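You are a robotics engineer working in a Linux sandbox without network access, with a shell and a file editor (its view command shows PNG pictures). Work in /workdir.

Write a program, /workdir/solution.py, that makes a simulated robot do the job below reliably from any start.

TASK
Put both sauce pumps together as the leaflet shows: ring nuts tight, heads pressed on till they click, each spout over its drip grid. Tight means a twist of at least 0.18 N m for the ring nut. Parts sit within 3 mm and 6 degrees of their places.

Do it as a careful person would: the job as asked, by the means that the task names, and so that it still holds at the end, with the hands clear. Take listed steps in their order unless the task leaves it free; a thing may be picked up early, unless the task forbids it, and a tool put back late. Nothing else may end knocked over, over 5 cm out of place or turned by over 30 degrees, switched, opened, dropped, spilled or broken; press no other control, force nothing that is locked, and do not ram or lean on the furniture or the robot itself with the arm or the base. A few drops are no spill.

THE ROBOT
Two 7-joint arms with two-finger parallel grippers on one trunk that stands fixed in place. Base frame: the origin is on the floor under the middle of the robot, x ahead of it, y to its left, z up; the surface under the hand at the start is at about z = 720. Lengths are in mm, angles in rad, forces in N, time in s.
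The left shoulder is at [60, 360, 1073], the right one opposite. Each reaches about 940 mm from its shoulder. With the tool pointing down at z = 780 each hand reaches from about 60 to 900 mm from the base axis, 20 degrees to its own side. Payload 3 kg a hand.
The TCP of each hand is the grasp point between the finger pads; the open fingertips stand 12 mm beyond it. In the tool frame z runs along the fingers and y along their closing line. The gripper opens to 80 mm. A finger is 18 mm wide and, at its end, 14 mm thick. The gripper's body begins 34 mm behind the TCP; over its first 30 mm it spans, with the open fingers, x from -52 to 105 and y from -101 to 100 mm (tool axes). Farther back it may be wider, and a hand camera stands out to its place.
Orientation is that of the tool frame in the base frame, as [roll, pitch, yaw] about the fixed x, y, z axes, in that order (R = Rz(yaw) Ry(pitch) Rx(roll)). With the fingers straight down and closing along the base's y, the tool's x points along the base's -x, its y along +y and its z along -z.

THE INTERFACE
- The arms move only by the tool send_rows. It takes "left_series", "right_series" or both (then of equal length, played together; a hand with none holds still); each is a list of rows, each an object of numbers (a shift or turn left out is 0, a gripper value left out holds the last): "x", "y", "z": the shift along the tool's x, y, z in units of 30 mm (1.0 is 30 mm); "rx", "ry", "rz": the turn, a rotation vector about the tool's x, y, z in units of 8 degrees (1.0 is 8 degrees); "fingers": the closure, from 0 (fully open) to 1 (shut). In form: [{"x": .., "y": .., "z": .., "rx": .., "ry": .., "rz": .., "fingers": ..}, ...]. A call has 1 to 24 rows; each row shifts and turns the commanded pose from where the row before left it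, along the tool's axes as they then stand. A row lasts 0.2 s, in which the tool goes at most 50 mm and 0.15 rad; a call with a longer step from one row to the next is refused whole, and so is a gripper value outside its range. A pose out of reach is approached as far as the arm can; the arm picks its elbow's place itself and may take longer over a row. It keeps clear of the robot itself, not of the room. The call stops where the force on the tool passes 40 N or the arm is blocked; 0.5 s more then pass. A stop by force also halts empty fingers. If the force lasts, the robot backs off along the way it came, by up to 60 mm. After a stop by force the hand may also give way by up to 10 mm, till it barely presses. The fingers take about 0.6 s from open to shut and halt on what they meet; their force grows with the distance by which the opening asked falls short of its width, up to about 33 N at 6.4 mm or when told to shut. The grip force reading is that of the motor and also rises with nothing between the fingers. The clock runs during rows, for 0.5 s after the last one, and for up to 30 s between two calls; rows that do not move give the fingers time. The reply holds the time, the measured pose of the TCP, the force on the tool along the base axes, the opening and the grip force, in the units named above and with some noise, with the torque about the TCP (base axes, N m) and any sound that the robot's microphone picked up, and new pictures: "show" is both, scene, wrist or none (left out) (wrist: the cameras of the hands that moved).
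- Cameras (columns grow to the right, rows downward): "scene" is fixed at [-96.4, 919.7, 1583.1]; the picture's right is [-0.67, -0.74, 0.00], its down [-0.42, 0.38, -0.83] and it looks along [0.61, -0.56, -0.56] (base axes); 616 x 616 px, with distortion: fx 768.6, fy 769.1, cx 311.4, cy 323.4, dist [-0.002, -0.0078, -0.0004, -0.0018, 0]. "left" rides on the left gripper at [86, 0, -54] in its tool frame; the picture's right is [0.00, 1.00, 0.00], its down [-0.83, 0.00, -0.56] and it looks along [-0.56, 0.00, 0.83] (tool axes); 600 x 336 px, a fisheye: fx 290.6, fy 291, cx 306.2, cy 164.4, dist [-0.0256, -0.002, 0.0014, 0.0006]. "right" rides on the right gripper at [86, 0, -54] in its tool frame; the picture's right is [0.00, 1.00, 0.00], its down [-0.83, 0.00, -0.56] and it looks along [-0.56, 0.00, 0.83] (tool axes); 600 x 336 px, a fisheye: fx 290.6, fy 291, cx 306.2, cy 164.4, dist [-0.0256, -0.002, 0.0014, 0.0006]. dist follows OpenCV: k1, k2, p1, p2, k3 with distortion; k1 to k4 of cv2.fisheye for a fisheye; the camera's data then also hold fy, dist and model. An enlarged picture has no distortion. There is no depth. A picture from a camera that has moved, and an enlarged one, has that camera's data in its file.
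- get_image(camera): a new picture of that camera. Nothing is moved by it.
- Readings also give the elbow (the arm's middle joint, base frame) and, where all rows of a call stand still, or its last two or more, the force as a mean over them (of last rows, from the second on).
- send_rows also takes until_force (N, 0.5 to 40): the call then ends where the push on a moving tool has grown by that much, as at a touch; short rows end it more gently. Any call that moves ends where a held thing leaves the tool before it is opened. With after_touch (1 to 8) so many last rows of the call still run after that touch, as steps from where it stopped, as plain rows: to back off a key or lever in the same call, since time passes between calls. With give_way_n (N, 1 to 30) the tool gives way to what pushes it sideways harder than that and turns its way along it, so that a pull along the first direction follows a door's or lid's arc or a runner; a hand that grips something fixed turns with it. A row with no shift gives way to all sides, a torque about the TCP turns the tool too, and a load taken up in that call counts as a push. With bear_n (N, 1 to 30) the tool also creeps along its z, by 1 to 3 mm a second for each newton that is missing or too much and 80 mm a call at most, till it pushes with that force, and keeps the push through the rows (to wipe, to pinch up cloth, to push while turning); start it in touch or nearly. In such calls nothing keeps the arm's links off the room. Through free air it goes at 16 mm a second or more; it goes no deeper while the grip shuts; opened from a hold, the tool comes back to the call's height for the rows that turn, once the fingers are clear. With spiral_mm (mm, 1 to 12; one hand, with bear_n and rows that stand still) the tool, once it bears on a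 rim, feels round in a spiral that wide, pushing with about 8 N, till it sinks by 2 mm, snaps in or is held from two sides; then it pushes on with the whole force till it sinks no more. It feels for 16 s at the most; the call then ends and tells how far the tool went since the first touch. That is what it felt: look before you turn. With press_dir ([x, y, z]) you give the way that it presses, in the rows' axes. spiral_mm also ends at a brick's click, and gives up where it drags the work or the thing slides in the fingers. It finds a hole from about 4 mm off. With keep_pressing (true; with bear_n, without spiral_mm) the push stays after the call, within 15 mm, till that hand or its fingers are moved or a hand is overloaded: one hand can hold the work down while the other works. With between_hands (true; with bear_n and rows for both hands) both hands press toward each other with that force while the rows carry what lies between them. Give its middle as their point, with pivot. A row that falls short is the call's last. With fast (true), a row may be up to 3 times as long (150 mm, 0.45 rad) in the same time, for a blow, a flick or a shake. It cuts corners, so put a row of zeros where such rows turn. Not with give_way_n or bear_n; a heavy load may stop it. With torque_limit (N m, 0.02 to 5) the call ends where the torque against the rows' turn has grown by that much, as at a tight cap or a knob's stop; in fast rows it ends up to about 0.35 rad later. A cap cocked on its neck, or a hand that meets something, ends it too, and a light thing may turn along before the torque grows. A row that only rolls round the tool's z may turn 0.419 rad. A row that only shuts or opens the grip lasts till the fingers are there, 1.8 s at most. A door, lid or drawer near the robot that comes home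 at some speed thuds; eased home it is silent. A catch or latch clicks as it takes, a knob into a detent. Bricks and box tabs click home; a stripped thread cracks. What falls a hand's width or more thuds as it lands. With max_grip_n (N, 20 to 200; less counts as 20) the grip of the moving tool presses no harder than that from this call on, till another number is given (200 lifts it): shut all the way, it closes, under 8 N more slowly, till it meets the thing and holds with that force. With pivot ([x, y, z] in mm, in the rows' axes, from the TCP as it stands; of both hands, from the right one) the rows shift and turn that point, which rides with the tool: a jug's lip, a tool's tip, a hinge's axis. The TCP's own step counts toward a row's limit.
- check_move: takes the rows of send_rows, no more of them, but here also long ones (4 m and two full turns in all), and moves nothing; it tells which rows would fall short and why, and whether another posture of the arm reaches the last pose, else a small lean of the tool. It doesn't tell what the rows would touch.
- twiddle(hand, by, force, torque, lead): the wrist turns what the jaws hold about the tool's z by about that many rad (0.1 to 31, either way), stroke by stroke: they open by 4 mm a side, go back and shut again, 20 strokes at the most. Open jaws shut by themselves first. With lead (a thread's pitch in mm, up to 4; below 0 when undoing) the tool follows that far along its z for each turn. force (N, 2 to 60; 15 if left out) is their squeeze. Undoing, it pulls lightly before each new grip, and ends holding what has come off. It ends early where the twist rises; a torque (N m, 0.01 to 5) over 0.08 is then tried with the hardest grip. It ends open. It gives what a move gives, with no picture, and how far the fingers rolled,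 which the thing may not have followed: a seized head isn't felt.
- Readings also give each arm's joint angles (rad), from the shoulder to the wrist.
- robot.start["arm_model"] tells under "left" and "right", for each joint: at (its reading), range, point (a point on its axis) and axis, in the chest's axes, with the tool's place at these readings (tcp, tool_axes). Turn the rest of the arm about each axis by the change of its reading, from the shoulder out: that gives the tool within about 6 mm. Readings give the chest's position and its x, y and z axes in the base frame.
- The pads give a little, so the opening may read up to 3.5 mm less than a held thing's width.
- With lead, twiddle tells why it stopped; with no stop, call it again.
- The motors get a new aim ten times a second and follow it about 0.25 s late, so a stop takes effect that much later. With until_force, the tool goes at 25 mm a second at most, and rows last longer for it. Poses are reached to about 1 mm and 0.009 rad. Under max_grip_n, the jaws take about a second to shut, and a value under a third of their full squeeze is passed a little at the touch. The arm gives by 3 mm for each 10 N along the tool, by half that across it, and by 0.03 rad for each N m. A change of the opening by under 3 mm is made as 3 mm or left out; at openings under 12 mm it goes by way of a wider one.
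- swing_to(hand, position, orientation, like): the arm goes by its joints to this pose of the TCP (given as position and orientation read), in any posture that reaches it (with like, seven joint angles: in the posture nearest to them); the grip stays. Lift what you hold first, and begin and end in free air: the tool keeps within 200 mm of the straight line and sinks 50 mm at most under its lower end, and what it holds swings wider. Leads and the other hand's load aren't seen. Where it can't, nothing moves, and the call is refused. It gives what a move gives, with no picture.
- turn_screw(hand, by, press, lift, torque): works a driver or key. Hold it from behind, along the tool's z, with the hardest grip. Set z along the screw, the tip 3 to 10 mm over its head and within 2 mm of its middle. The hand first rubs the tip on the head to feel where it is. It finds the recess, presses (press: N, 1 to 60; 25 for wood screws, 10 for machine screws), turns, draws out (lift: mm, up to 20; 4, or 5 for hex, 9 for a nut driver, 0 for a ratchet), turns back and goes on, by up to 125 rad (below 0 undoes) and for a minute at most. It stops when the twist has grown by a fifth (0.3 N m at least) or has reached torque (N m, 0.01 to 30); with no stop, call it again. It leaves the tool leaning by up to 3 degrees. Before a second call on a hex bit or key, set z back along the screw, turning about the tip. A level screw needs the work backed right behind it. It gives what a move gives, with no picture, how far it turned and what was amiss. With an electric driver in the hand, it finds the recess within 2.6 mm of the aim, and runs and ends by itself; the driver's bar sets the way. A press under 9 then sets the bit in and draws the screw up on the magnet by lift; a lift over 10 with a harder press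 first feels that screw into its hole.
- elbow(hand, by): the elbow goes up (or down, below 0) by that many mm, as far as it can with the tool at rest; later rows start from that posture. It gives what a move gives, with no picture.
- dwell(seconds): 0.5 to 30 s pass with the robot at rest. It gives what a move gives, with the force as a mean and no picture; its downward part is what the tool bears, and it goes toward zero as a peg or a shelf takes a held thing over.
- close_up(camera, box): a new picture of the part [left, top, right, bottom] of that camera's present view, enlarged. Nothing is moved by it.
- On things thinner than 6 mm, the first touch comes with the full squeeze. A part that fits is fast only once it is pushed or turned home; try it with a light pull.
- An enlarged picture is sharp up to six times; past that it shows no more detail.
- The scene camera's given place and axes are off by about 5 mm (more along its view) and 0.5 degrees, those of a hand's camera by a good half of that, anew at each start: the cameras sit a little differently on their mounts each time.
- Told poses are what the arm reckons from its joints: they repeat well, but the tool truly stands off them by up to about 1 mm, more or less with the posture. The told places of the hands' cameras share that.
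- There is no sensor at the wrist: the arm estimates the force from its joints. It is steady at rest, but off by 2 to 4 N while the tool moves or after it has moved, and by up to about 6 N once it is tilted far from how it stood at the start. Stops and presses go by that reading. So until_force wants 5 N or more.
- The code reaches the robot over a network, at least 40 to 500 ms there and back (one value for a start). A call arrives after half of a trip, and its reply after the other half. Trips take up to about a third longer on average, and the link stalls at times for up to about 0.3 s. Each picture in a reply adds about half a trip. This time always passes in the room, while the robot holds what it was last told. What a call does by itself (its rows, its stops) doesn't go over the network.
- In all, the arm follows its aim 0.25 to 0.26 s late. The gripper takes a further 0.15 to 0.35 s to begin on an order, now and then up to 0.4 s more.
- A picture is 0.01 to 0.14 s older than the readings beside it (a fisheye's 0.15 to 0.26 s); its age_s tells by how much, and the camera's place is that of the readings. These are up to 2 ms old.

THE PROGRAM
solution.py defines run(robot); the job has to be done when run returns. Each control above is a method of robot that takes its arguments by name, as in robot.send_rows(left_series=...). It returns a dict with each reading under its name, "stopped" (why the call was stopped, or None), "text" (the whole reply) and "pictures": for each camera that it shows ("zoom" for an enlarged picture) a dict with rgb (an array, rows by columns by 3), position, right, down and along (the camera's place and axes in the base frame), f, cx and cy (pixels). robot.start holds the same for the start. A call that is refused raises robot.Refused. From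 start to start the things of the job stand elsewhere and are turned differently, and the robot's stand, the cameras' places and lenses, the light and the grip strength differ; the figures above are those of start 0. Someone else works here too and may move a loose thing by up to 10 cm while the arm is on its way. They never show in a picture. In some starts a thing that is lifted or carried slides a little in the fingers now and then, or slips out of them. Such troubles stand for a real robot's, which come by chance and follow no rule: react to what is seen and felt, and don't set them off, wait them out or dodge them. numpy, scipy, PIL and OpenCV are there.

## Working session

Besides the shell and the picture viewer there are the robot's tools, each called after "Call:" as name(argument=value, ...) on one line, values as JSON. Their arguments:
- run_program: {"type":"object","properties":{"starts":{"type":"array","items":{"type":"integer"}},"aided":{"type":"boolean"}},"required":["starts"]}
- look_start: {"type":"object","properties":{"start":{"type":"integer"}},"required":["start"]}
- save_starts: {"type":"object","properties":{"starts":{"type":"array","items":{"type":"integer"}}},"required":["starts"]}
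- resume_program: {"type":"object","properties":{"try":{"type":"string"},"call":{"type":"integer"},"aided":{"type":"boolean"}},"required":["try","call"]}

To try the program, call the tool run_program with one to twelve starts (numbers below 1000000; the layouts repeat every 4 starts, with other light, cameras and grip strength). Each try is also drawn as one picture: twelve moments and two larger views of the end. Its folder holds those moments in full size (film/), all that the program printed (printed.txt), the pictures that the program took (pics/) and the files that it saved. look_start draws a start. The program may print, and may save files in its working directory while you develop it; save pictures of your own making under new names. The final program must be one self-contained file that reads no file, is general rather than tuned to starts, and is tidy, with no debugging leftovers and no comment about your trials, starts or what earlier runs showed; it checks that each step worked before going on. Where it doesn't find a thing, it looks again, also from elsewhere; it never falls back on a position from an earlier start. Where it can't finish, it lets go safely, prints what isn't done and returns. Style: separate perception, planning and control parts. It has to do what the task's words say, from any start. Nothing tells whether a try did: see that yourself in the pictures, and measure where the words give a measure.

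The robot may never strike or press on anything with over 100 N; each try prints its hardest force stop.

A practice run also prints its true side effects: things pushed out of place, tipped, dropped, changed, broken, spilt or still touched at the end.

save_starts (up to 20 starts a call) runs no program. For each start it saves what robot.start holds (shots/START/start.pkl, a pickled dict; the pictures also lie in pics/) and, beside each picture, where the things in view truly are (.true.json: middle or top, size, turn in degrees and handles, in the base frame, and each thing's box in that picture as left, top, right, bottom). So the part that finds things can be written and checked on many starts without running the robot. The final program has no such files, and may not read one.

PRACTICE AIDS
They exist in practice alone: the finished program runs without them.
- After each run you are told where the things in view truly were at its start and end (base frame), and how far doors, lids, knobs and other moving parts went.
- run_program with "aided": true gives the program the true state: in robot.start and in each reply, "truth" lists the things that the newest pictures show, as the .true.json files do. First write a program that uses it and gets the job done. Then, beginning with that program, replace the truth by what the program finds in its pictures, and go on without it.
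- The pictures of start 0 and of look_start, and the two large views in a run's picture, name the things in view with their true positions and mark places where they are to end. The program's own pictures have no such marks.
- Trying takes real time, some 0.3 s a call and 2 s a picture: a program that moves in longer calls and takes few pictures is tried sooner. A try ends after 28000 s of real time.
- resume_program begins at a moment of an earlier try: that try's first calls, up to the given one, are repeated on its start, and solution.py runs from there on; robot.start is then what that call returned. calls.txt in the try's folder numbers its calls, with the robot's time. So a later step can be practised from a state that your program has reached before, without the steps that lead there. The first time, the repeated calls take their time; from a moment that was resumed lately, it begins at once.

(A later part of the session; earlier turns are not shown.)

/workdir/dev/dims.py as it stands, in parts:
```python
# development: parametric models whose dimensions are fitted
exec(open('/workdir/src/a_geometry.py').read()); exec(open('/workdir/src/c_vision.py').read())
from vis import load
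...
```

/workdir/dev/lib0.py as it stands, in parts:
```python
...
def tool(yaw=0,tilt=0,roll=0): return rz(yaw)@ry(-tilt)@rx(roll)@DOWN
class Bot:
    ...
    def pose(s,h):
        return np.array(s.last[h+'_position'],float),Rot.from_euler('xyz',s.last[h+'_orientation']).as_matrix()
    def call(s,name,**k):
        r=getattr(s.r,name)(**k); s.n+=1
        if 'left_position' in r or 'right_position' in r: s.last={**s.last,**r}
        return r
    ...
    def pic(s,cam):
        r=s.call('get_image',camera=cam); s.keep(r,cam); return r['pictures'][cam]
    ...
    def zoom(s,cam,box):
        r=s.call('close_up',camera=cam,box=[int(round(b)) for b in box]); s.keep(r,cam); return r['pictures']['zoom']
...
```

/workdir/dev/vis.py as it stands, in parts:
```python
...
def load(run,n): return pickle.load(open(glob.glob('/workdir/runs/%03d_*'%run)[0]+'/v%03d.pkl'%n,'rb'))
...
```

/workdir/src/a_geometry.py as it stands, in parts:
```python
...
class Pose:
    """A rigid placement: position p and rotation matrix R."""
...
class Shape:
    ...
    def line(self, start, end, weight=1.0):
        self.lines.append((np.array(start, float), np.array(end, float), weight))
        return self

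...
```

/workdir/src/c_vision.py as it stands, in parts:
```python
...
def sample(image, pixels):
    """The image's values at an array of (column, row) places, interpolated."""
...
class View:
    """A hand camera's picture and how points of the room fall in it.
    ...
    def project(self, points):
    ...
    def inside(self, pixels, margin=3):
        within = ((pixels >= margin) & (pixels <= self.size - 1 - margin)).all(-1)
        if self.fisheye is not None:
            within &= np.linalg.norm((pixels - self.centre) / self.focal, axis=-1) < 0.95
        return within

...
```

```bash
cd /workdir; grep -v '^$' $(ls -d runs/* | tail -1)/printed.txt | cut -c1-260
```

```text
1 move left [700. 300. 900.] err [-0.5  0.2  1.2] [-0.2  -0.01 -0.02] F [-2.1, 0.6, 1.1] w 79.9 None t 1.6 
    [-0.6 -0.1 -0.2] [-0.2  -0.01 -0.02] 2.6 [-0.8, 0.2, 1.0] [-0.83, 0.19, 0.86]
    [-0.6 -0.1 -0.1] [-0.2  -0.01 -0.02] 3.7 [-0.8, 0.2, 0.9] [-0.8, 0.18, 0.9]
    [-0.6  0.  -0.2] [-0.2  -0.01 -0.02] 4.7 [-0.8, 0.2, 0.9] [-0.79, 0.2, 0.9]
zero rows
    [-0.6  0.  -0.2] [-0.2  -0.01 -0.02] 5.5 [-0.8, 0.2, 1.0] [-0.79, 0.22, 0.91]
    [-0.6  0.  -0.2] [-0.2  -0.01 -0.02] 6.2 [-0.8, 0.3, 0.8] [-0.77, 0.21, 0.91]
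    [-0.6  0.  -0.2] [-0.2  -0.01 -0.02] 7.0 [-0.8, 0.2, 0.8] [-0.78, 0.21, 0.9]
    [-0.6  0.  -0.2] [-0.2  -0.01 -0.02] 7.7 [-0.8, 0.2, 1.0] [-0.76, 0.22, 0.9]
0.3 steps in y
    [-0.6  0.  -0.2] [-0.2  -0.01 -0.02] 8.5 [-0.7, 0.2, 0.9] None
    [0.2 0.5 0. ] [-0.2  -0.01 -0.02] 9.3 [-1.0, 0.3, 1.5] None
    [0.1 0.5 0. ] [-0.2  -0.01 -0.02] 10.0 [-1.0, 0.3, 1.5] None
    [0.1 0.5 0.1] [-0.2  -0.01 -0.02] 10.8 [-0.9, 0.3, 1.6] None
    [0.1 0.5 0. ] [-0.2  -0.01 -0.02] 11.5 [-0.9, 0.4, 1.5] None
    [ 0.1  2.2 -0.3] [-0.2  -0.01 -0.02] 12.3 [-0.8, 0.3, 0.6] None
    [ 0.1  2.1 -0.2] [-0.2  -0.01 -0.02] 13.0 [-0.9, 0.3, 0.7] None
    [ 0.1  2.1 -0.3] [-0.2  -0.01 -0.02] 13.8 [-0.9, 0.3, 0.7] None
corrections
17 move left [700. 300. 900.] err [ 0.3 -0.1  0.1] [-0.2  -0.01 -0.02] F [-0.3, 0.5, 0.6] w 79.9 None t 14.5 
18 move left [700. 300. 900.] err [-0.6  0.2  0. ] [ 0.48 -0.01 -0.08] F [-2.0, 0.7, 0.5] w 79.9 None t 15.3 
19 move left [700. 300. 900.] err [0.1 0.3 0. ] [-0.2  -0.01 -0.08] F [-1.0, 1.8, 1.1] w 79.9 None t 16.0 
20 move left [700. 300. 900.] err [0.1 0.1 0.1] [-0.2  -0.13 -0.08] F [-1.0, 1.9, 1.1] w 79.9 None t 16.8 
21 move left [700. 300. 900.] err [ 0.2 -0.2  0.2] [0.2  0.28 0.43] F [-1.2, 1.8, 0.9] w 79.9 None t 17.5 
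22 move left [700. 300. 900.] err [ 0.1  0.1 -0.1] [-0.09 -0.01 -0.11] F [-0.8, 1.6, 1.0] w 79.9 None t 18.4 
23 move left [700. 300. 900.] err [0.1 0.3 0.1] [-0.2  -0.07 -0.02] F [-0.4, 1.3, 1.4] w 79.9 None t 19.2 
24 move left [700. 300. 900.] err [-0.5 -0.5  0.1] [ 0.59 -0.01 -0.05] F [-0.3, 2.2, 0.7] w 79.9 None t 19.9 
fingers only
    [-0.5 -0.8 -0.3] [ 0.59 -0.01 -0.05] 21.1 [0.0, 2.2, 0.5] [-0.16, 2.09, 0.51]
    [-0.5 -0.8 -0.3] [ 0.59 -0.01 -0.05] 22.2 [0.0, 2.2, 0.5] [0.0, 2.16, 0.48]
    [-0.5 -0.8 -0.3] [ 0.59 -0.01 -0.05] 23.8 [0.0, 2.1, 0.5] [-0.01, 2.15, 0.47]
swing
    [ 1.   2.5 -0.5] [0.12 0.03 0.02] 25.7 [-0.3, 1.2, 1.7] None
[0.384, 0.37, 0.211, 1.957, -0.143, 0.654, 0.157] 
    [ 1.3  3.3 -1. ] [-0.14  0.17 -0.02] 27.8 [-1.8, 2.0, -1.0] None
[-0.374, 0.463, 0.15, 1.946, -0.476, 0.243, 0.527] 
    [0.2 0.  0.6] [-0.3  -0.05 -0.03] 33.8 [-3.0, 2.0, -1.1] None
[0.089, 0.436, 0.002, 1.902, -0.192, 0.471, -2.719] 
    [-0.2 -0.4  0.5] [-0.09 -0.11 -0.03] 38.1 [-0.5, 1.1, 1.8] None
[0.246, 0.59, -0.19, 2.011, 0.204, 0.557, -0.087] 
32 move left [660 260 850] err [ 0.   0.7 -0.9] [ 0.09 -0.11  0.03] F [-1.8, 1.2, 1.7] w 0.0 None t 39.2 
33 move left [640 280 760] err [-0.3  0.   0.5] [0.02 0.11 0.03] F [0.5, 1.0, 2.0] w 0.0 None t 40.5 
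34 move left [640 280 724] err [-0.1 -0.6 11.4] [ 0.02  0.11 -0.09] F [-2.9, 0.1, 0.4] w 0.0 stopped in row 16 (left hand): the force on the tool changed by as much as was asked; the commanded pose now lies on the row's line, as far along as the tool got t 44.
[639.9 279.4 735.4] 
    [-20.1 -50.6 -64.6] [0.02 0.11 0.03] 45.3 [-2.9, 0.1, 0.5] [-2.98, 0.19, 0.44]
36 move left [640 280 745] err [ 0.   0.6 -0.3] [0.02 0.11 0.03] F [-1.8, 0.4, -1.7] w 0.0 None t 46.1 
37 move left [640 280 724] err [ 0.3 -0.5 11.3] [ 0.02  0.11 -0.09] F [-1.6, 1.1, 1.1] w 0.0 stopped in row 7 (left hand): the force on the tool changed by as much as was asked; the commanded pose now lies on the row's line, as far along as the tool got t 48.1
[640.3 279.5 735.3] 
    [-19.5 -50.4 -64.7] [ 0.02  0.11 -0.09] 49.2 [-1.5, 1.1, 1.1] [-1.66, 1.07, 1.22]
39 move left [640 280 745] err [-0.8  0.6 -1.1] [0.02 0.11 0.03] F [-2.2, 0.5, -0.2] w 0.0 None t 49.9 
[639.7 280.3 735.4] [-5.3, 1.6, 6.5] 
[639.7 280.3 735.4] [-5.1, 1.7, 6.5] 
42 move left [640 280 900] err [-0.9  0.1 -3.5] [-0.03 -0.11  0.02] F [-0.9, 0.0, -1.7] w 0.0 None t 54.8 
real 38.311272621154785
```

```bash
cd /workdir/dev; cat > ex5.py <<'E'
def run(robot):
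    b=Bot(robot); t0=time.time()
    def look(h,X,d,yaw,tilt):
        R=tool(yaw,tilt); p=np.array(X)-R@[-.5616,0,.8274]*d-R@[86,0,-54]
        s=1 if h=='left' else -1; be=math.atan2(p[1]-360*s,p[0]-60)
        r=b.call('swing_to',hand=h,position=p.tolist(),orientation=Rot.from_matrix(R).as_euler('xyz').tolist(),like=[-s*be,.4,0,1.8,0,.9,s*(math.radians(yaw)-be)])
        b.call('send_rows',**{h+'_series':[{}]}); print(h,p,b.pose(h)[0]-p,r[h+'_joint angles'])
        b.zoom(h,[138,0,474,336])
    def park(h):
        s=1 if h=='left' else -1
        b.call('swing_to',hand=h,position=[430,s*450,1060],orientation=[math.pi,0,math.pi],like=[0,0,0,2.2,0,1,0])
    park('left')
    look('right',[740,-100,730],400,0,-10); b.pic('right')
    look('right',[770,90,750],400,30,12)
    look('right',[740,-60,730],400,-25,5)
    park('right')
    look('left',[730,30,740],400,-20,0)
    look('left',[780,190,770],350,35,18)
    look('left',[760,190,750],380,0,-14); b.pic('left')
    look('left',[780,220,770],350,-45,8)
    look('left',[750,470,730],400,0,-10)
    look('left',[750,470,730],400,28,8)
    b.zoom('left',[170,216,442,336])
    print('real',t0,time.time()-t0); print('\n'*1500)
E
cat lib0.py ex5.py > ../solution.py
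```

```text
(no output)
```

Call:
run_program(starts=[8,17,10,3], aided=true)

```text
start 8: the program ran to its end; ended at 37 s after 32 calls; force stops 0; side effects: none; picture: runs/010_start8/film.png
truly, at the start (base frame, mm): sauce station middle [767.0, 184.0, 769.0], turned -87.0 degrees; drip grid middle [618.0, 369.0, 730.0], turned -89.0 degrees; pump lid middle [864.0, 407.0, 738.0], turned -76.0 degrees; pump barrel middle [858.0, 547.0, 769.0], turned -106.0 degrees; valve ball middle [590.0, 227.0, 738.0], turned -100.0 degrees; spring middle [775.0, -67.0, 748.0], turned -104.0 degrees; plunger middle [733.0, 469.0, 762.0], turned -91.0 degrees; portion collar middle [755.0, 16.0, 729.0], turned -83.0 degrees; drip grid middle [617.0, 45.0, 730.0], turned -71.0 degrees; pump lid middle [866.0, -31.0, 738.0], turned -95.0 degrees; pump barrel middle [853.0, -172.0, 769.0], turned -101.0 degrees; valve ball middle [582.0, 184.0, 738.0], turned -100.0 degrees; spring middle [711.0, -128.0, 748.0], turned -108.0 degrees; plunger middle [796.0, 568.0, 762.0], turned -99.0 degrees; portion collar middle [715.0, 33.0, 729.0], turned -85.0 degrees; ring nut middle [714.0, 388.0, 736.0], turned -116.0 degrees
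truly, at the end (base frame, mm): sauce station middle [767.0, 184.0, 769.0], turned -87.0 degrees; drip grid middle [618.0, 369.0, 730.0], turned -89.0 degrees; pump lid middle [864.0, 407.0, 738.0], turned -76.0 degrees; pump barrel middle [858.0, 547.0, 769.0], turned -106.0 degrees; valve ball middle [590.0, 227.0, 738.0], turned -100.0 degrees; spring middle [775.0, -67.0, 748.0], turned -104.0 degrees; plunger middle [733.0, 469.0, 762.0], turned -91.0 degrees; portion collar middle [755.0, 16.0, 729.0], turned -83.0 degrees; drip grid middle [617.0, 45.0, 730.0], turned -71.0 degrees; pump lid middle [866.0, -31.0, 738.0], turned -95.0 degrees; pump barrel middle [853.0, -172.0, 769.0], turned -101.0 degrees; valve ball middle [582.0, 184.0, 738.0], turned -100.0 degrees; spring middle [711.0, -128.0, 748.0], turned -108.0 degrees; plunger middle [796.0, 568.0, 762.0], turned -99.0 degrees; portion collar middle [715.0, 33.0, 729.0], turned -85.0 degrees; ring nut middle [714.0, 388.0, 736.0], turned -116.0 degrees
right [ 651.56 -100.   1026.83] [-0.46 -0.2  -0.33] [0.333, 0.435, 0.075, 1.555, 0.035, 1.314, 0.391]
right [602.69  -6.6  992.08] [-0.09  0.1  -0.08] [0.412, 0.288, 0.176, 1.969, -0.094, 0.681, 0.117]
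right [592.95   8.57 993.82] [0.05 0.33 0.08] [0.649, 0.353, -0.03, 1.806, -0.08, 0.941, 1.103]
left [ 599.72   77.42 1016.96] [-0.02  0.58 -0.26] [0.546, 0.232, -0.07, 1.911, 0.019, 0.998, 0.12]
left [634.23  87.93 959.89] [0.47 0.17 0.51] [0.74, 0.339, -0.264, 1.974, -0.298, 0.721, 1.325]
left [ 699.38  190.   1033.5 ] [-0.08 -0.2   0.2 ] [0.234, 0.545, 0.012, 1.354, 0.052, 1.48, 0.232]
left [679.4  320.6  987.91] [ 0.1  -0.   -0.11] [0.026, 0.257, 0.019, 1.984, 0.12, 0.803, -0.82]
left [ 661.56  470.   1026.83] [-0.16  0.   -0.03] [-0.079, 0.33, -0.106, 1.712, 0.003, 1.272, -0.183]
left [594.75 387.45 984.97] [-0.15  0.25 -0.37] [0.059, 0.021, -0.099, 2.32, -0.096, 0.677, 0.517]
real 1798490702.54676 34.97627234458923

start 17: the program ran to its end; ended at 32 s after 32 calls; force stops 0; side effects: none; picture: runs/010_start17/film.png
truly, at the start (base frame, mm): sauce station middle [790.0, 208.0, 769.0], turned -94.0 degrees; drip grid middle [637.0, 274.0, 730.0], turned -101.0 degrees; pump lid middle [845.0, 405.0, 738.0], turned -87.0 degrees; pump barrel middle [945.0, 540.0, 766.0], turned -116.0 degrees; valve ball middle [586.0, 194.0, 738.0], turned -70.0 degrees; spring middle [789.0, -148.0, 748.0], turned -104.0 degrees; plunger middle [707.0, 564.0, 762.0], turned -64.0 degrees; portion collar middle [741.0, 28.0, 729.0], turned -104.0 degrees; drip grid middle [607.0, 67.0, 730.0], turned -87.0 degrees; pump lid middle [844.0, -31.0, 738.0], turned -72.0 degrees; pump barrel middle [868.0, -183.0, 769.0], turned -94.0 degrees; valve ball middle [602.0, 152.0, 738.0], turned -70.0 degrees; spring middle [703.0, -140.0, 748.0], turned -72.0 degrees; plunger middle [815.0, 535.0, 762.0], turned -101.0 degrees; portion collar middle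 [662.0, 57.0, 729.0], turned -104.0 degrees; ring nut middle [741.0, 411.0, 736.0], turned -81.0 degrees
truly, at the end (base frame, mm): sauce station middle [790.0, 208.0, 769.0], turned -94.0 degrees; drip grid middle [637.0, 274.0, 730.0], turned -101.0 degrees; pump lid middle [845.0, 405.0, 738.0], turned -87.0 degrees; pump barrel middle [945.0, 540.0, 766.0], turned -116.0 degrees; valve ball middle [586.0, 194.0, 738.0], turned -70.0 degrees; spring middle [789.0, -148.0, 748.0], turned -104.0 degrees; plunger middle [707.0, 564.0, 762.0], turned -64.0 degrees; portion collar middle [741.0, 28.0, 729.0], turned -104.0 degrees; drip grid middle [607.0, 67.0, 730.0], turned -87.0 degrees; pump lid middle [844.0, -31.0, 738.0], turned -72.0 degrees; pump barrel middle [868.0, -183.0, 769.0], turned -94.0 degrees; valve ball middle [602.0, 152.0, 738.0], turned -70.0 degrees; spring middle [703.0, -140.0, 748.0], turned -72.0 degrees; plunger middle [815.0, 535.0, 762.0], turned -101.0 degrees; portion collar middle [662.0, 57.0, 729.0], turned -104.0 degrees; ring nut middle [741.0, 411.0, 736.0], turned -81.0 degrees
right [ 651.56 -100.   1026.83] [-0.16 -0.3  -0.23] [0.326, 0.433, 0.082, 1.557, 0.037, 1.311, 0.389]
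right [602.69  -6.6  992.08] [ 0.01  0.3  -0.78] [0.41, 0.291, 0.18, 1.962, -0.105, 0.686, 0.124]
right [592.95   8.57 993.82] [-0.45 -0.07 -0.52] [0.649, 0.353, -0.03, 1.808, -0.077, 0.942, 1.105]
left [ 599.72   77.42 1016.96] [-0.32  0.28  0.14] [0.319, 0.237, 0.175, 1.906, -0.052, 1.004, 0.168]
left [634.23  87.93 959.89] [-0.63  0.17  0.31] [0.663, 0.333, -0.185, 1.974, -0.332, 0.724, 1.34]
left [ 699.38  190.   1033.5 ] [ 0.02 -0.1  -0.1 ] [0.236, 0.548, 0.009, 1.349, 0.054, 1.485, 0.232]
left [679.4  320.6  987.91] [-0.2   0.1   0.39] [0.033, 0.253, 0.01, 1.988, 0.133, 0.798, -0.829]
left [ 661.56  470.   1026.83] [-0.26 -0.1  -0.33] [-0.077, 0.332, -0.11, 1.709, 0.007, 1.276, -0.188]
left [594.75 387.45 984.97] [ 0.05 -0.95  0.03] [0.065, 0.019, -0.103, 2.325, -0.089, 0.672, 0.517]
real 1798490702.7635455 31.226011991500854

start 10: the program ran to its end; ended at 31 s after 32 calls; force stops 0; side effects: none; picture: runs/010_start10/film.png
truly, at the start (base frame, mm): sauce station middle [820.0, 188.0, 769.0], turned -104.0 degrees; drip grid middle [598.0, 346.0, 730.0], turned -91.0 degrees; pump lid middle [890.0, 416.0, 738.0], turned -94.0 degrees; pump barrel middle [875.0, 562.0, 769.0], turned -89.0 degrees; valve ball middle [588.0, 192.0, 738.0], turned -56.0 degrees; spring middle [779.0, -140.0, 748.0], turned -113.0 degrees; plunger middle [785.0, 425.0, 762.0], turned -121.0 degrees; portion collar middle [779.0, 5.0, 729.0], turned -111.0 degrees; drip grid middle [620.0, 86.0, 730.0], turned -89.0 degrees; pump lid middle [879.0, -42.0, 738.0], turned -94.0 degrees; pump barrel middle [888.0, -143.0, 769.0], turned -125.0 degrees; valve ball middle [613.0, 155.0, 738.0], turned -56.0 degrees; spring middle [779.0, -188.0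, 748.0], turned -98.0 degrees; plunger middle [746.0, 534.0, 762.0], turned -57.0 degrees; portion collar middle [731.0, 16.0, 729.0], turned -74.0 degrees; ring nut middle [700.0, 368.0, 736.0], turned -88.0 degrees
truly, at the end (base frame, mm): sauce station middle [820.0, 188.0, 769.0], turned -104.0 degrees; drip grid middle [598.0, 346.0, 730.0], turned -91.0 degrees; pump lid middle [890.0, 416.0, 738.0], turned -94.0 degrees; pump barrel middle [875.0, 562.0, 769.0], turned -89.0 degrees; valve ball middle [588.0, 192.0, 738.0], turned -56.0 degrees; spring middle [779.0, -140.0, 748.0], turned -113.0 degrees; plunger middle [785.0, 425.0, 762.0], turned -121.0 degrees; portion collar middle [779.0, 5.0, 729.0], turned -111.0 degrees; drip grid middle [620.0, 86.0, 730.0], turned -89.0 degrees; pump lid middle [879.0, -42.0, 738.0], turned -94.0 degrees; pump barrel middle [888.0, -143.0, 769.0], turned -125.0 degrees; valve ball middle [613.0, 155.0, 738.0], turned -56.0 degrees; spring middle [779.0, -188.0, 748.0], turned -98.0 degrees; plunger middle [746.0, 534.0, 762.0], turned -57.0 degrees; portion collar middle [731.0, 16.0, 729.0], turned -74.0 degrees; ring nut middle [700.0, 368.0, 736.0], turned -88.0 degrees
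right [ 651.56 -100.   1026.83] [-0.06  0.3  -0.23] [0.276, 0.438, 0.145, 1.555, 0.009, 1.312, 0.41]
right [602.69  -6.6  992.08] [0.01 0.5  0.12] [0.394, 0.29, 0.194, 1.965, -0.105, 0.684, 0.122]
right [592.95   8.57 993.82] [ 0.15 -0.17 -0.32] [0.656, 0.351, -0.038, 1.81, -0.075, 0.939, 1.101]
left [ 599.72   77.42 1016.96] [-0.02  0.18 -0.16] [0.545, 0.236, -0.066, 1.904, 0.017, 1.005, 0.126]
left [634.23  87.93 959.89] [0.27 0.17 0.41] [0.731, 0.337, -0.257, 1.974, -0.297, 0.719, 1.318]
left [ 699.38  190.   1033.5 ] [0.12 0.1  0.  ] [0.246, 0.543, -0.003, 1.358, 0.058, 1.475, 0.227]
left [679.4  320.6  987.91] [0.1  0.1  0.49] [0.038, 0.255, 0.007, 1.984, 0.134, 0.803, -0.829]
left [ 661.56  470.   1026.83] [0.24 0.1  0.17] [-0.082, 0.33, -0.103, 1.71, -0.002, 1.274, -0.18]
left [594.75 387.45 984.97] [-0.15 -0.25 -0.17] [0.056, 0.019, -0.094, 2.321, -0.103, 0.675, 0.531]
real 1798490702.5466435 31.33760404586792

start 3: the program ran to its end; ended at 41 s after 32 calls; force stops 0; side effects: none; picture: runs/010_start3/film.png
truly, at the start (base frame, mm): sauce station middle [816.0, 198.0, 769.0], turned -96.0 degrees; drip grid middle [641.0, 326.0, 730.0], turned -64.0 degrees; pump lid middle [881.0, 426.0, 738.0], turned -99.0 degrees; pump barrel middle [886.0, 535.0, 769.0], turned -103.0 degrees; valve ball middle [632.0, 204.0, 738.0], turned -110.0 degrees; spring middle [796.0, -148.0, 748.0], turned -65.0 degrees; plunger middle [734.0, 559.0, 762.0], turned -104.0 degrees; portion collar middle [740.0, -3.0, 729.0], turned -105.0 degrees; drip grid middle [611.0, 75.0, 730.0], turned -83.0 degrees; pump lid middle [871.0, -20.0, 738.0], turned -102.0 degrees; pump barrel middle [858.0, -142.0, 769.0], turned -61.0 degrees;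 valve ball middle [617.0, 163.0, 738.0], turned -110.0 degrees; spring middle [751.0, -177.0, 748.0], turned -85.0 degrees; plunger middle [802.0, 573.0, 762.0], turned -89.0 degrees; portion collar middle [673.0, 108.0, 729.0], turned -89.0 degrees; ring nut middle [764.0, 422.0, 736.0], turned -58.0 degrees
truly, at the end (base frame, mm): sauce station middle [816.0, 198.0, 769.0], turned -96.0 degrees; drip grid middle [641.0, 326.0, 730.0], turned -64.0 degrees; pump lid middle [881.0, 426.0, 738.0], turned -99.0 degrees; pump barrel middle [886.0, 535.0, 769.0], turned -103.0 degrees; valve ball middle [632.0, 204.0, 738.0], turned -110.0 degrees; spring middle [796.0, -148.0, 748.0], turned -65.0 degrees; plunger middle [734.0, 559.0, 762.0], turned -104.0 degrees; portion collar middle [740.0, -3.0, 729.0], turned -105.0 degrees; drip grid middle [611.0, 75.0, 730.0], turned -83.0 degrees; pump lid middle [871.0, -20.0, 738.0], turned -102.0 degrees; pump barrel middle [858.0, -142.0, 769.0], turned -61.0 degrees; valve ball middle [617.0, 163.0, 738.0], turned -110.0 degrees; spring middle [751.0, -177.0, 748.0], turned -85.0 degrees; plunger middle [802.0, 573.0, 762.0], turned -89.0 degrees; portion collar middle [673.0, 108.0, 729.0], turned -89.0 degrees; ring nut middle [764.0, 422.0, 736.0], turned -58.0 degrees
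right [ 651.56 -100.   1026.83] [ 0.04  0.2  -0.03] [0.279, 0.442, 0.141, 1.548, 0.01, 1.318, 0.407]
right [602.69  -6.6  992.08] [-0.09  0.3  -0.08] [0.356, 0.293, 0.236, 1.962, -0.131, 0.691, 0.145]
right [592.95   8.57 993.82] [ 0.45 -0.17  0.18] [0.661, 0.353, -0.045, 1.806, -0.07, 0.942, 1.096]
left [ 599.72   77.42 1016.96] [-0.12 -0.52 -0.16] [0.321, 0.236, 0.169, 1.908, -0.044, 1.004, 0.161]
left [634.23  87.93 959.89] [-0.23 -0.03 -0.19] [0.695, 0.333, -0.215, 1.979, -0.321, 0.716, 1.339]
left [ 699.38  190.   1033.5 ] [ 0.12  0.1  -0.3 ] [0.248, 0.548, -0.009, 1.347, 0.066, 1.485, 0.225]
left [679.4  320.6  987.91] [-0.4  -0.1   0.09] [0.047, 0.253, -0.002, 1.988, 0.133, 0.799, -0.831]
left [ 661.56  470.   1026.83] [ 0.44 -0.2  -0.13] [-0.058, 0.333, -0.129, 1.705, 0.01, 1.278, -0.182]
left [594.75 387.45 984.97] [ 0.25 -0.15  0.03] [0.082, 0.021, -0.122, 2.32, -0.093, 0.677, 0.517]
real 1798490702.5432613 36.253894090652466
```

```bash
cd /workdir; ls -d runs/* | tail -4; grep -h real $(ls -d runs/* | tail -4 | sed 's/$/\/printed.txt/'); grep -v '^$' $(ls -d runs/* | tail -1)/printed.txt | cut -c1-200; ls $(ls -d runs/* | tail -1) | tr '\n' ' '
```

```text
runs/010_start10
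runs/010_start17
runs/010_start3
runs/010_start8
real 1798490702.5466435 31.33760404586792
real 1798490702.7635455 31.226011991500854
real 1798490702.5432613 36.253894090652466
real 1798490702.54676 34.97627234458923
right [ 651.56 -100.   1026.83] [-0.46 -0.2  -0.33] [0.333, 0.435, 0.075, 1.555, 0.035, 1.314, 0.391]
right [602.69  -6.6  992.08] [-0.09  0.1  -0.08] [0.412, 0.288, 0.176, 1.969, -0.094, 0.681, 0.117]
right [592.95   8.57 993.82] [0.05 0.33 0.08] [0.649, 0.353, -0.03, 1.806, -0.08, 0.941, 1.103]
left [ 599.72   77.42 1016.96] [-0.02  0.58 -0.26] [0.546, 0.232, -0.07, 1.911, 0.019, 0.998, 0.12]
left [634.23  87.93 959.89] [0.47 0.17 0.51] [0.74, 0.339, -0.264, 1.974, -0.298, 0.721, 1.325]
left [ 699.38  190.   1033.5 ] [-0.08 -0.2   0.2 ] [0.234, 0.545, 0.012, 1.354, 0.052, 1.48, 0.232]
left [679.4  320.6  987.91] [ 0.1  -0.   -0.11] [0.026, 0.257, 0.019, 1.984, 0.12, 0.803, -0.82]
left [ 661.56  470.   1026.83] [-0.16  0.   -0.03] [-0.079, 0.33, -0.106, 1.712, 0.003, 1.272, -0.183]
left [594.75 387.45 984.97] [-0.15  0.25 -0.37] [0.059, 0.021, -0.099, 2.32, -0.096, 0.677, 0.517]
real 1798490702.54676 34.97627234458923
calls.txt film film.png pics printed.txt solution.py v004.pkl v005.pkl v008.pkl v011.pkl v015.pkl v018.pkl v021.pkl v022.pkl v025.pkl v028.pkl v031.pkl v032.pkl 
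```

```bash
cd /workdir/dev; cat > ortho.py <<'E'
exec(open('/workdir/src/a_geometry.py').read()); exec(open('/workdir/src/c_vision.py').read())
import pickle,glob
def L(s,n): return pickle.load(open(f'/workdir/runs/010_start{s}/v{n:03d}.pkl','rb'))
out=[]
for s in (8,17,10,3):
    X,Y=np.meshgrid(np.arange(1150,480,-1.),np.arange(800,-350,-1.),indexing='ij'); P=np.dstack([X,Y,np.full_like(X,722)])
    im=np.zeros(X.shape+(3,),np.uint8)
    for n,m in ((22,Y>-1000),(28,Y>380),(21,(Y>20)&(Y<380)),(4,Y<40)):
        v=View(L(s,n)['pic'],Pose()); u=v.project(P); ok=v.inside(u)&m; im[ok]=sample(v.rgb,u)[ok]
    im=im[...,::-1].copy()
    for x in range(500,1150,100): cv2.line(im,(0,1150-x),(1150,1150-x),(0,0,255),1); cv2.putText(im,str(x),(0,1150-x),0,.6,(0,0,255),2)
    for y in range(-300,800,100): cv2.line(im,(800-y,0),(800-y,670),(0,0,255),1); cv2.putText(im,str(y),(800-y,665),0,.6,(0,0,255),2)
    out.append(cv2.resize(im,None,fx=.7,fy=.7,interpolation=cv2.INTER_AREA))
cv2.imwrite('m.png',np.vstack([np.hstack(out[:2]),np.hstack(out[2:])]))
E
python3 ortho.py
```

```text
(no output)
```

View /workdir/dev/m.png

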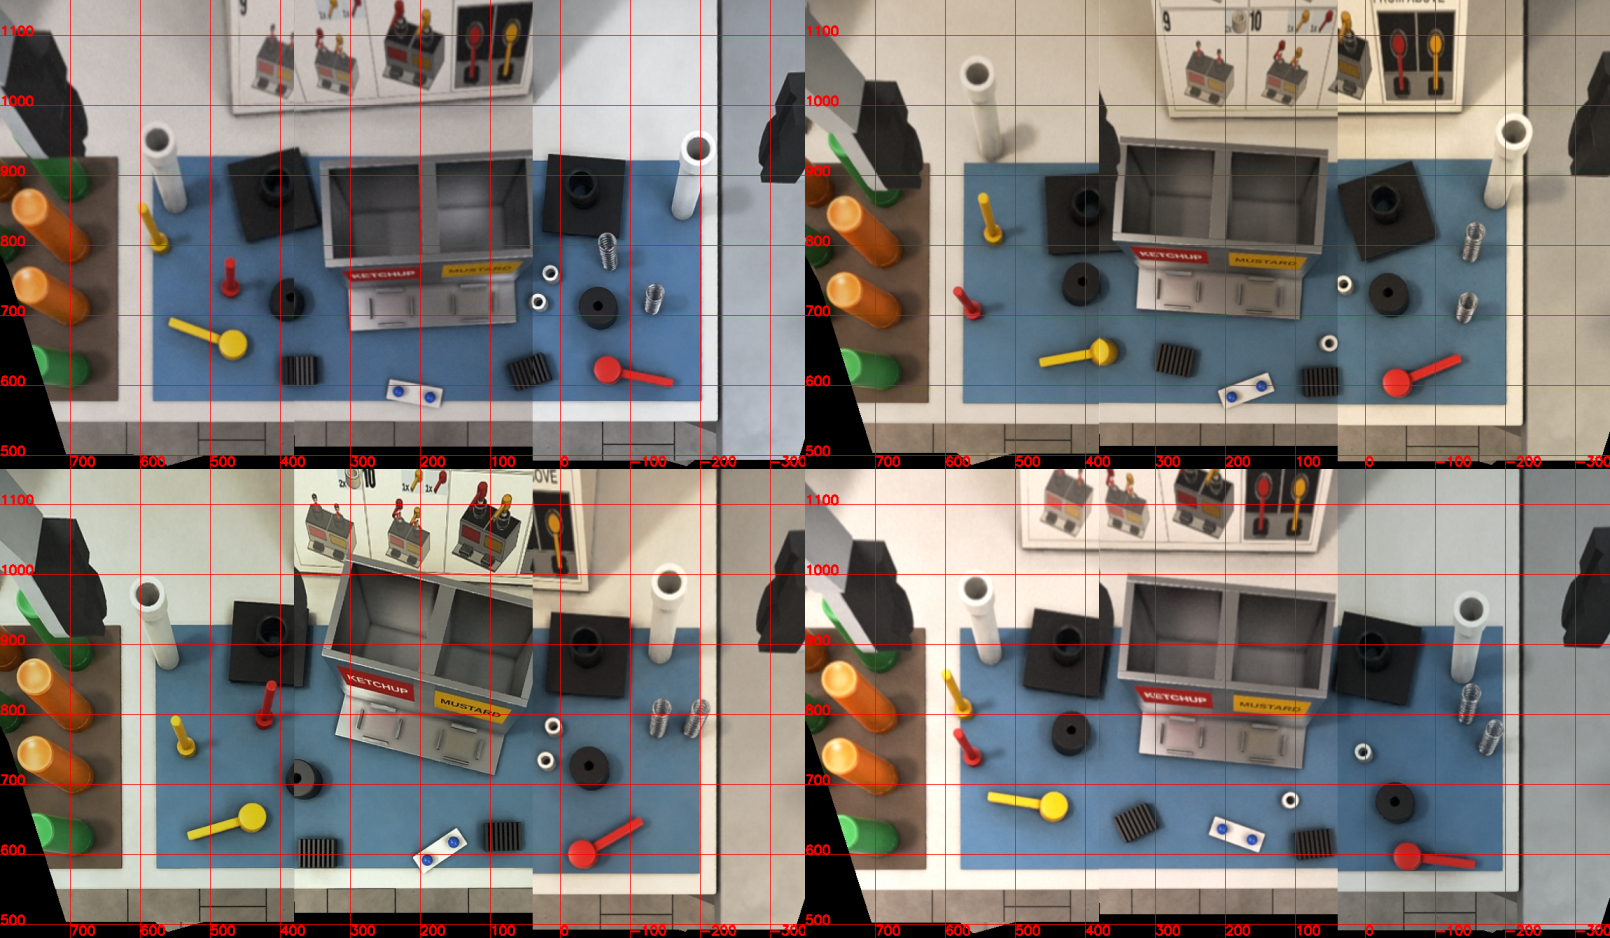

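```bash
cd /workdir; ls; ls src dev runs; cat src/a_geometry.py
```

```text
dev
pics
runs
shots
solution.py
src
start0
dev:
dims.py
ex1.py
ex2.py
ex3.py
ex4.py
ex5.py
lib0.py
m.png
m2.png
m8.pkl
mont.py
mv.py
ortho.py
t1.py
t2.py
t3.py
vis.py

runs:
002_start1
003_start0
004_start0
005_start0
006_start0
008_start0
009_start0
010_start10
010_start17
010_start3
010_start8

src:
a_geometry.py
c_vision.py
import math
from collections import namedtuple

import cv2
import numpy as np
from scipy import ndimage
from scipy.spatial.transform import Rotation

# ======================================================================================
# GEOMETRY
# ======================================================================================

UP = np.array([0.0, 0.0, 1.0])


def unit(vector):
    return vector / (np.linalg.norm(vector, axis=-1, keepdims=True) + 1e-12)


def rotation(vector):
    """The matrix of a rotation vector (rad)."""
    return Rotation.from_rotvec(vector).as_matrix()


def rotation_vector(matrix):
    return Rotation.from_matrix(matrix).as_rotvec()


def about(axis, degrees):
    """The matrix of a turn about the x, y or z axis."""
    return rotation(np.eye(3)["xyz".index(axis)] * math.radians(degrees))


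def wrap(degrees, period=360.0):
    return (degrees + period / 2) % period - period / 2


def swing(source, target):
    """The smallest rotation that takes one direction to another."""
    axis = np.cross(source, target)
    return rotation(unit(axis) * math.atan2(np.linalg.norm(axis), np.dot(source, target)))


class Pose:
    """A rigid placement: position p and rotation matrix R."""

    def __init__(self, p=(0, 0, 0), R=None):
        self.p = np.array(p, float)
        self.R = np.eye(3) if R is None else np.array(R, float)

    def __matmul__(self, other):
        return Pose(self.p + self.R @ other.p, self.R @ other.R)

    def inverse(self):
        return Pose(-self.R.T @ self.p, self.R.T)

    def apply(self, points):
        return np.asarray(points, float) @ self.R.T + self.p

    def local(self, points):
        return (np.asarray(points, float) - self.p) @ self.R

    def shifted(self, shift):
        return Pose(self.p + shift, self.R)

    def raised(self, height):
        return self.shifted(UP * height)

    def turned(self, matrix, pivot):
        return Pose(pivot + matrix @ (self.p - pivot), matrix @ self.R)

    def towards(self, other, share):
        turn = rotation_vector(self.R.T @ other.R)
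        return Pose(self.p + share * (other.p - self.p), self.R @ rotation(share * turn))

    def distance(self, other):
        return float(np.linalg.norm(self.p - other.p))

    def angle(self, other):
        return math.degrees(np.linalg.norm(rotation_vector(self.R.T @ other.R)))

    @property
    def axis(self):
        return self.R[:, 2]

    @property
    def yaw(self):
        return math.degrees(math.atan2(self.R[1, 0], self.R[0, 0]))

    @property
    def lean(self):
        return math.degrees(math.acos(np.clip(self.R[2, 2], -1, 1)))


class Box:
    """A solid block, given by its spans along x, y and z."""

    def __init__(self, x, y, z):
        self.low, self.high = np.sort(np.array([x, y, z], float), axis=1).T

    def distance(self, points):
        beyond = np.maximum(self.low - points, points - self.high)
        return np.linalg.norm(np.maximum(beyond, 0), axis=-1) + np.minimum(beyond.max(-1), 0)

    def blocks(self, points, rays):
        """Whether the rays from the points pass through the solid."""
        rays = np.where(np.abs(rays) < 1e-9, 1e-9, rays)
        a, b = (self.low + 0.1 - points) / rays, (self.high - 0.1 - points) / rays
        return np.maximum(a, b).min(-1) > np.maximum(np.minimum(a, b).max(-1), 0) + 0.1

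    def skin(self, spacing):
        ticks = [np.linspace(a, b, int((b - a) / spacing) + 2) for a, b in zip(self.low, self.high)]
        grid = np.stack(np.meshgrid(*ticks), -1).reshape(-1, 3)
        return grid[self.distance(grid) > -1e-6]


class Tube:
    """A solid or bored cylinder along z."""

    def __init__(self, radius, z, bore=0.0, x=0.0, y=0.0):
        self.radius, self.z, self.bore, self.centre = radius, z, bore, np.array([x, y])

    def distance(self, points):
        side = np.linalg.norm(points[..., :2] - self.centre, axis=-1) - self.radius
        end = np.maximum(self.z[0] - points[..., 2], points[..., 2] - self.z[1])
        return np.hypot(np.maximum(side, 0), np.maximum(end, 0)) + np.minimum(np.maximum(side, end), 0)

    def blocks(self, points, rays):
        climb = np.where(np.abs(rays[:, 2]) < 1e-9, 1e-9, rays[:, 2])
        a, b = (self.z[0] + 0.1 - points[:, 2]) / climb, (self.z[1] - 0.1 - points[:, 2]) / climb
        first, last = np.maximum(np.minimum(a, b), 0), np.maximum(a, b)
        offset, flat = points[:, :2] - self.centre, rays[:, :2]
        speed = (flat ** 2).sum(1) + 1e-12
        nearest = -(offset * flat).sum(1) / speed
        miss = (offset ** 2).sum(1) - nearest ** 2 * speed

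        def within(radius):
            half = np.sqrt(np.maximum(radius ** 2 - miss, 0) / speed)
            return np.maximum(np.minimum(last, nearest + half) - np.maximum(first, nearest - half), 0)

        return within(self.radius - 0.1) - within(self.bore + 0.1 if self.bore else 0) > 0.1

    def skin(self, spacing):
        heights = np.linspace(*self.z, int((self.z[1] - self.z[0]) / spacing) + 2)
        hoops = [(self.radius, z) for z in heights]
        hoops += [(r, z) for z in self.z for r in np.arange(self.bore, self.radius - 1, spacing)]
        points = []
        for radius, z in hoops:
            count = int(2 * math.pi * radius / spacing) + (6 if radius else 1)
            angles = np.arange(count) * 2 * math.pi / count
            points.append(np.c_[radius * np.cos(angles), radius * np.sin(angles), np.full(count, z)])
        return np.vstack(points) + np.append(self.centre, 0)


class Shape:
    """A rigid body: the solids that it fills and the edges that a camera sees of it."""

    def __init__(self, solids):
        self.solids = solids
        self.rings, self.walls, self.lines, self.spheres, self.wires = [], [], [], [], []
        self._skins = {}

    def ring(self, radius, z, weight=1.0, x=0.0, y=0.0):
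        self.rings.append((np.array([x, y, z], float), radius, weight))
        return self

    def wall(self, radius, z, weight=1.0, x=0.0, y=0.0):
        self.walls.append((np.array([x, y], float), radius, z, weight))
        return self

    def line(self, start, end, weight=1.0):
        self.lines.append((np.array(start, float), np.array(end, float), weight))
        return self

    def loop(self, corners, weight=1.0):
        for start, end in zip(corners, corners[1:] + corners[:1]):
            self.line(start, end, weight)
        return self

    def rectangle(self, x, y, z, weight=1.0):
        return self.loop([(x[0], y[0], z), (x[1], y[0], z), (x[1], y[1], z), (x[0], y[1], z)], weight)

    def sphere(self, radius, z):
        self.spheres.append((np.array([0, 0, z], float), radius))
        return self

    def wire(self, radius, z, thickness, weight=1.0):
        self.wires.append((np.array([0, 0, z], float), radius, thickness, weight))
        return self

    def distance(self, points):
        return np.min([solid.distance(points) for solid in self.solids], axis=0)

    def blocks(self, points, eye):
        rays = unit(eye - points)
        return np.any([solid.blocks(points, rays) for solid in self.solids], axis=0)

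    def skin(self, spacing=5.0):
        """Points on the body's outer surface."""
        if spacing not in self._skins:
            points = np.vstack([solid.skin(spacing) for solid in self.solids])
            self._skins[spacing] = points[self.distance(points) > -0.3]
        return self._skins[spacing]

    def edges(self, eye, spacing):
        """Points, tangents and weights of the edges, with the outlines as they fall for this eye."""
        pieces = []

        def add_line(start, end, weight):
            count = max(int(np.linalg.norm(end - start) / spacing), 1)
            shares = (np.arange(count)[:, None] + 0.5) / count
            pieces.append((start + shares * (end - start), np.tile(unit(end - start), (count, 1)), weight))

        def add_ring(centre, radius, u, v, weight):
            count = max(int(2 * math.pi * radius / spacing), 12)
            angles = np.arange(count)[:, None] * 2 * math.pi / count
            cos, sin = np.cos(angles), np.sin(angles)
            pieces.append((centre + radius * (cos * u + sin * v), cos * v - sin * u, weight))

        for centre, radius, weight in self.rings:
            add_ring(centre, radius, *np.eye(3)[:2], weight)
        for start, end, weight in self.lines:
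            add_line(start, end, weight)
        for centre, radius, z, weight in self.walls:
            sight = eye[:2] - centre
            spread = math.acos(min(radius / (np.linalg.norm(sight) + 1e-9), 1))
            for angle in math.atan2(sight[1], sight[0]) + np.array([-spread, spread]):
                foot = centre + radius * np.array([math.cos(angle), math.sin(angle)])
                add_line(np.append(foot, z[0]), np.append(foot, z[1]), weight)
        for centre, radius in self.spheres:
            sight, share = unit(eye - centre), radius / np.linalg.norm(eye - centre)
            u = unit(np.cross(sight, [0.1, 1.0, 0.2]))
            add_ring(centre + sight * radius * share, radius * math.sqrt(1 - share ** 2), u, np.cross(sight, u), 1.0)
        for centre, radius, thickness, weight in self.wires:
            add_ring(centre, radius, *np.eye(3)[:2], weight)
            core, tangents, _ = pieces.pop()
            across = unit(np.cross(tangents, eye - core)) * thickness / 2
            pieces += [(core + across, tangents, weight), (core - across, tangents, weight)]
        points, tangents, weights = zip(*pieces)
        return np.vstack(points), np.vstack(tangents), np.repeat(weights, [len(p) for p in points])
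```

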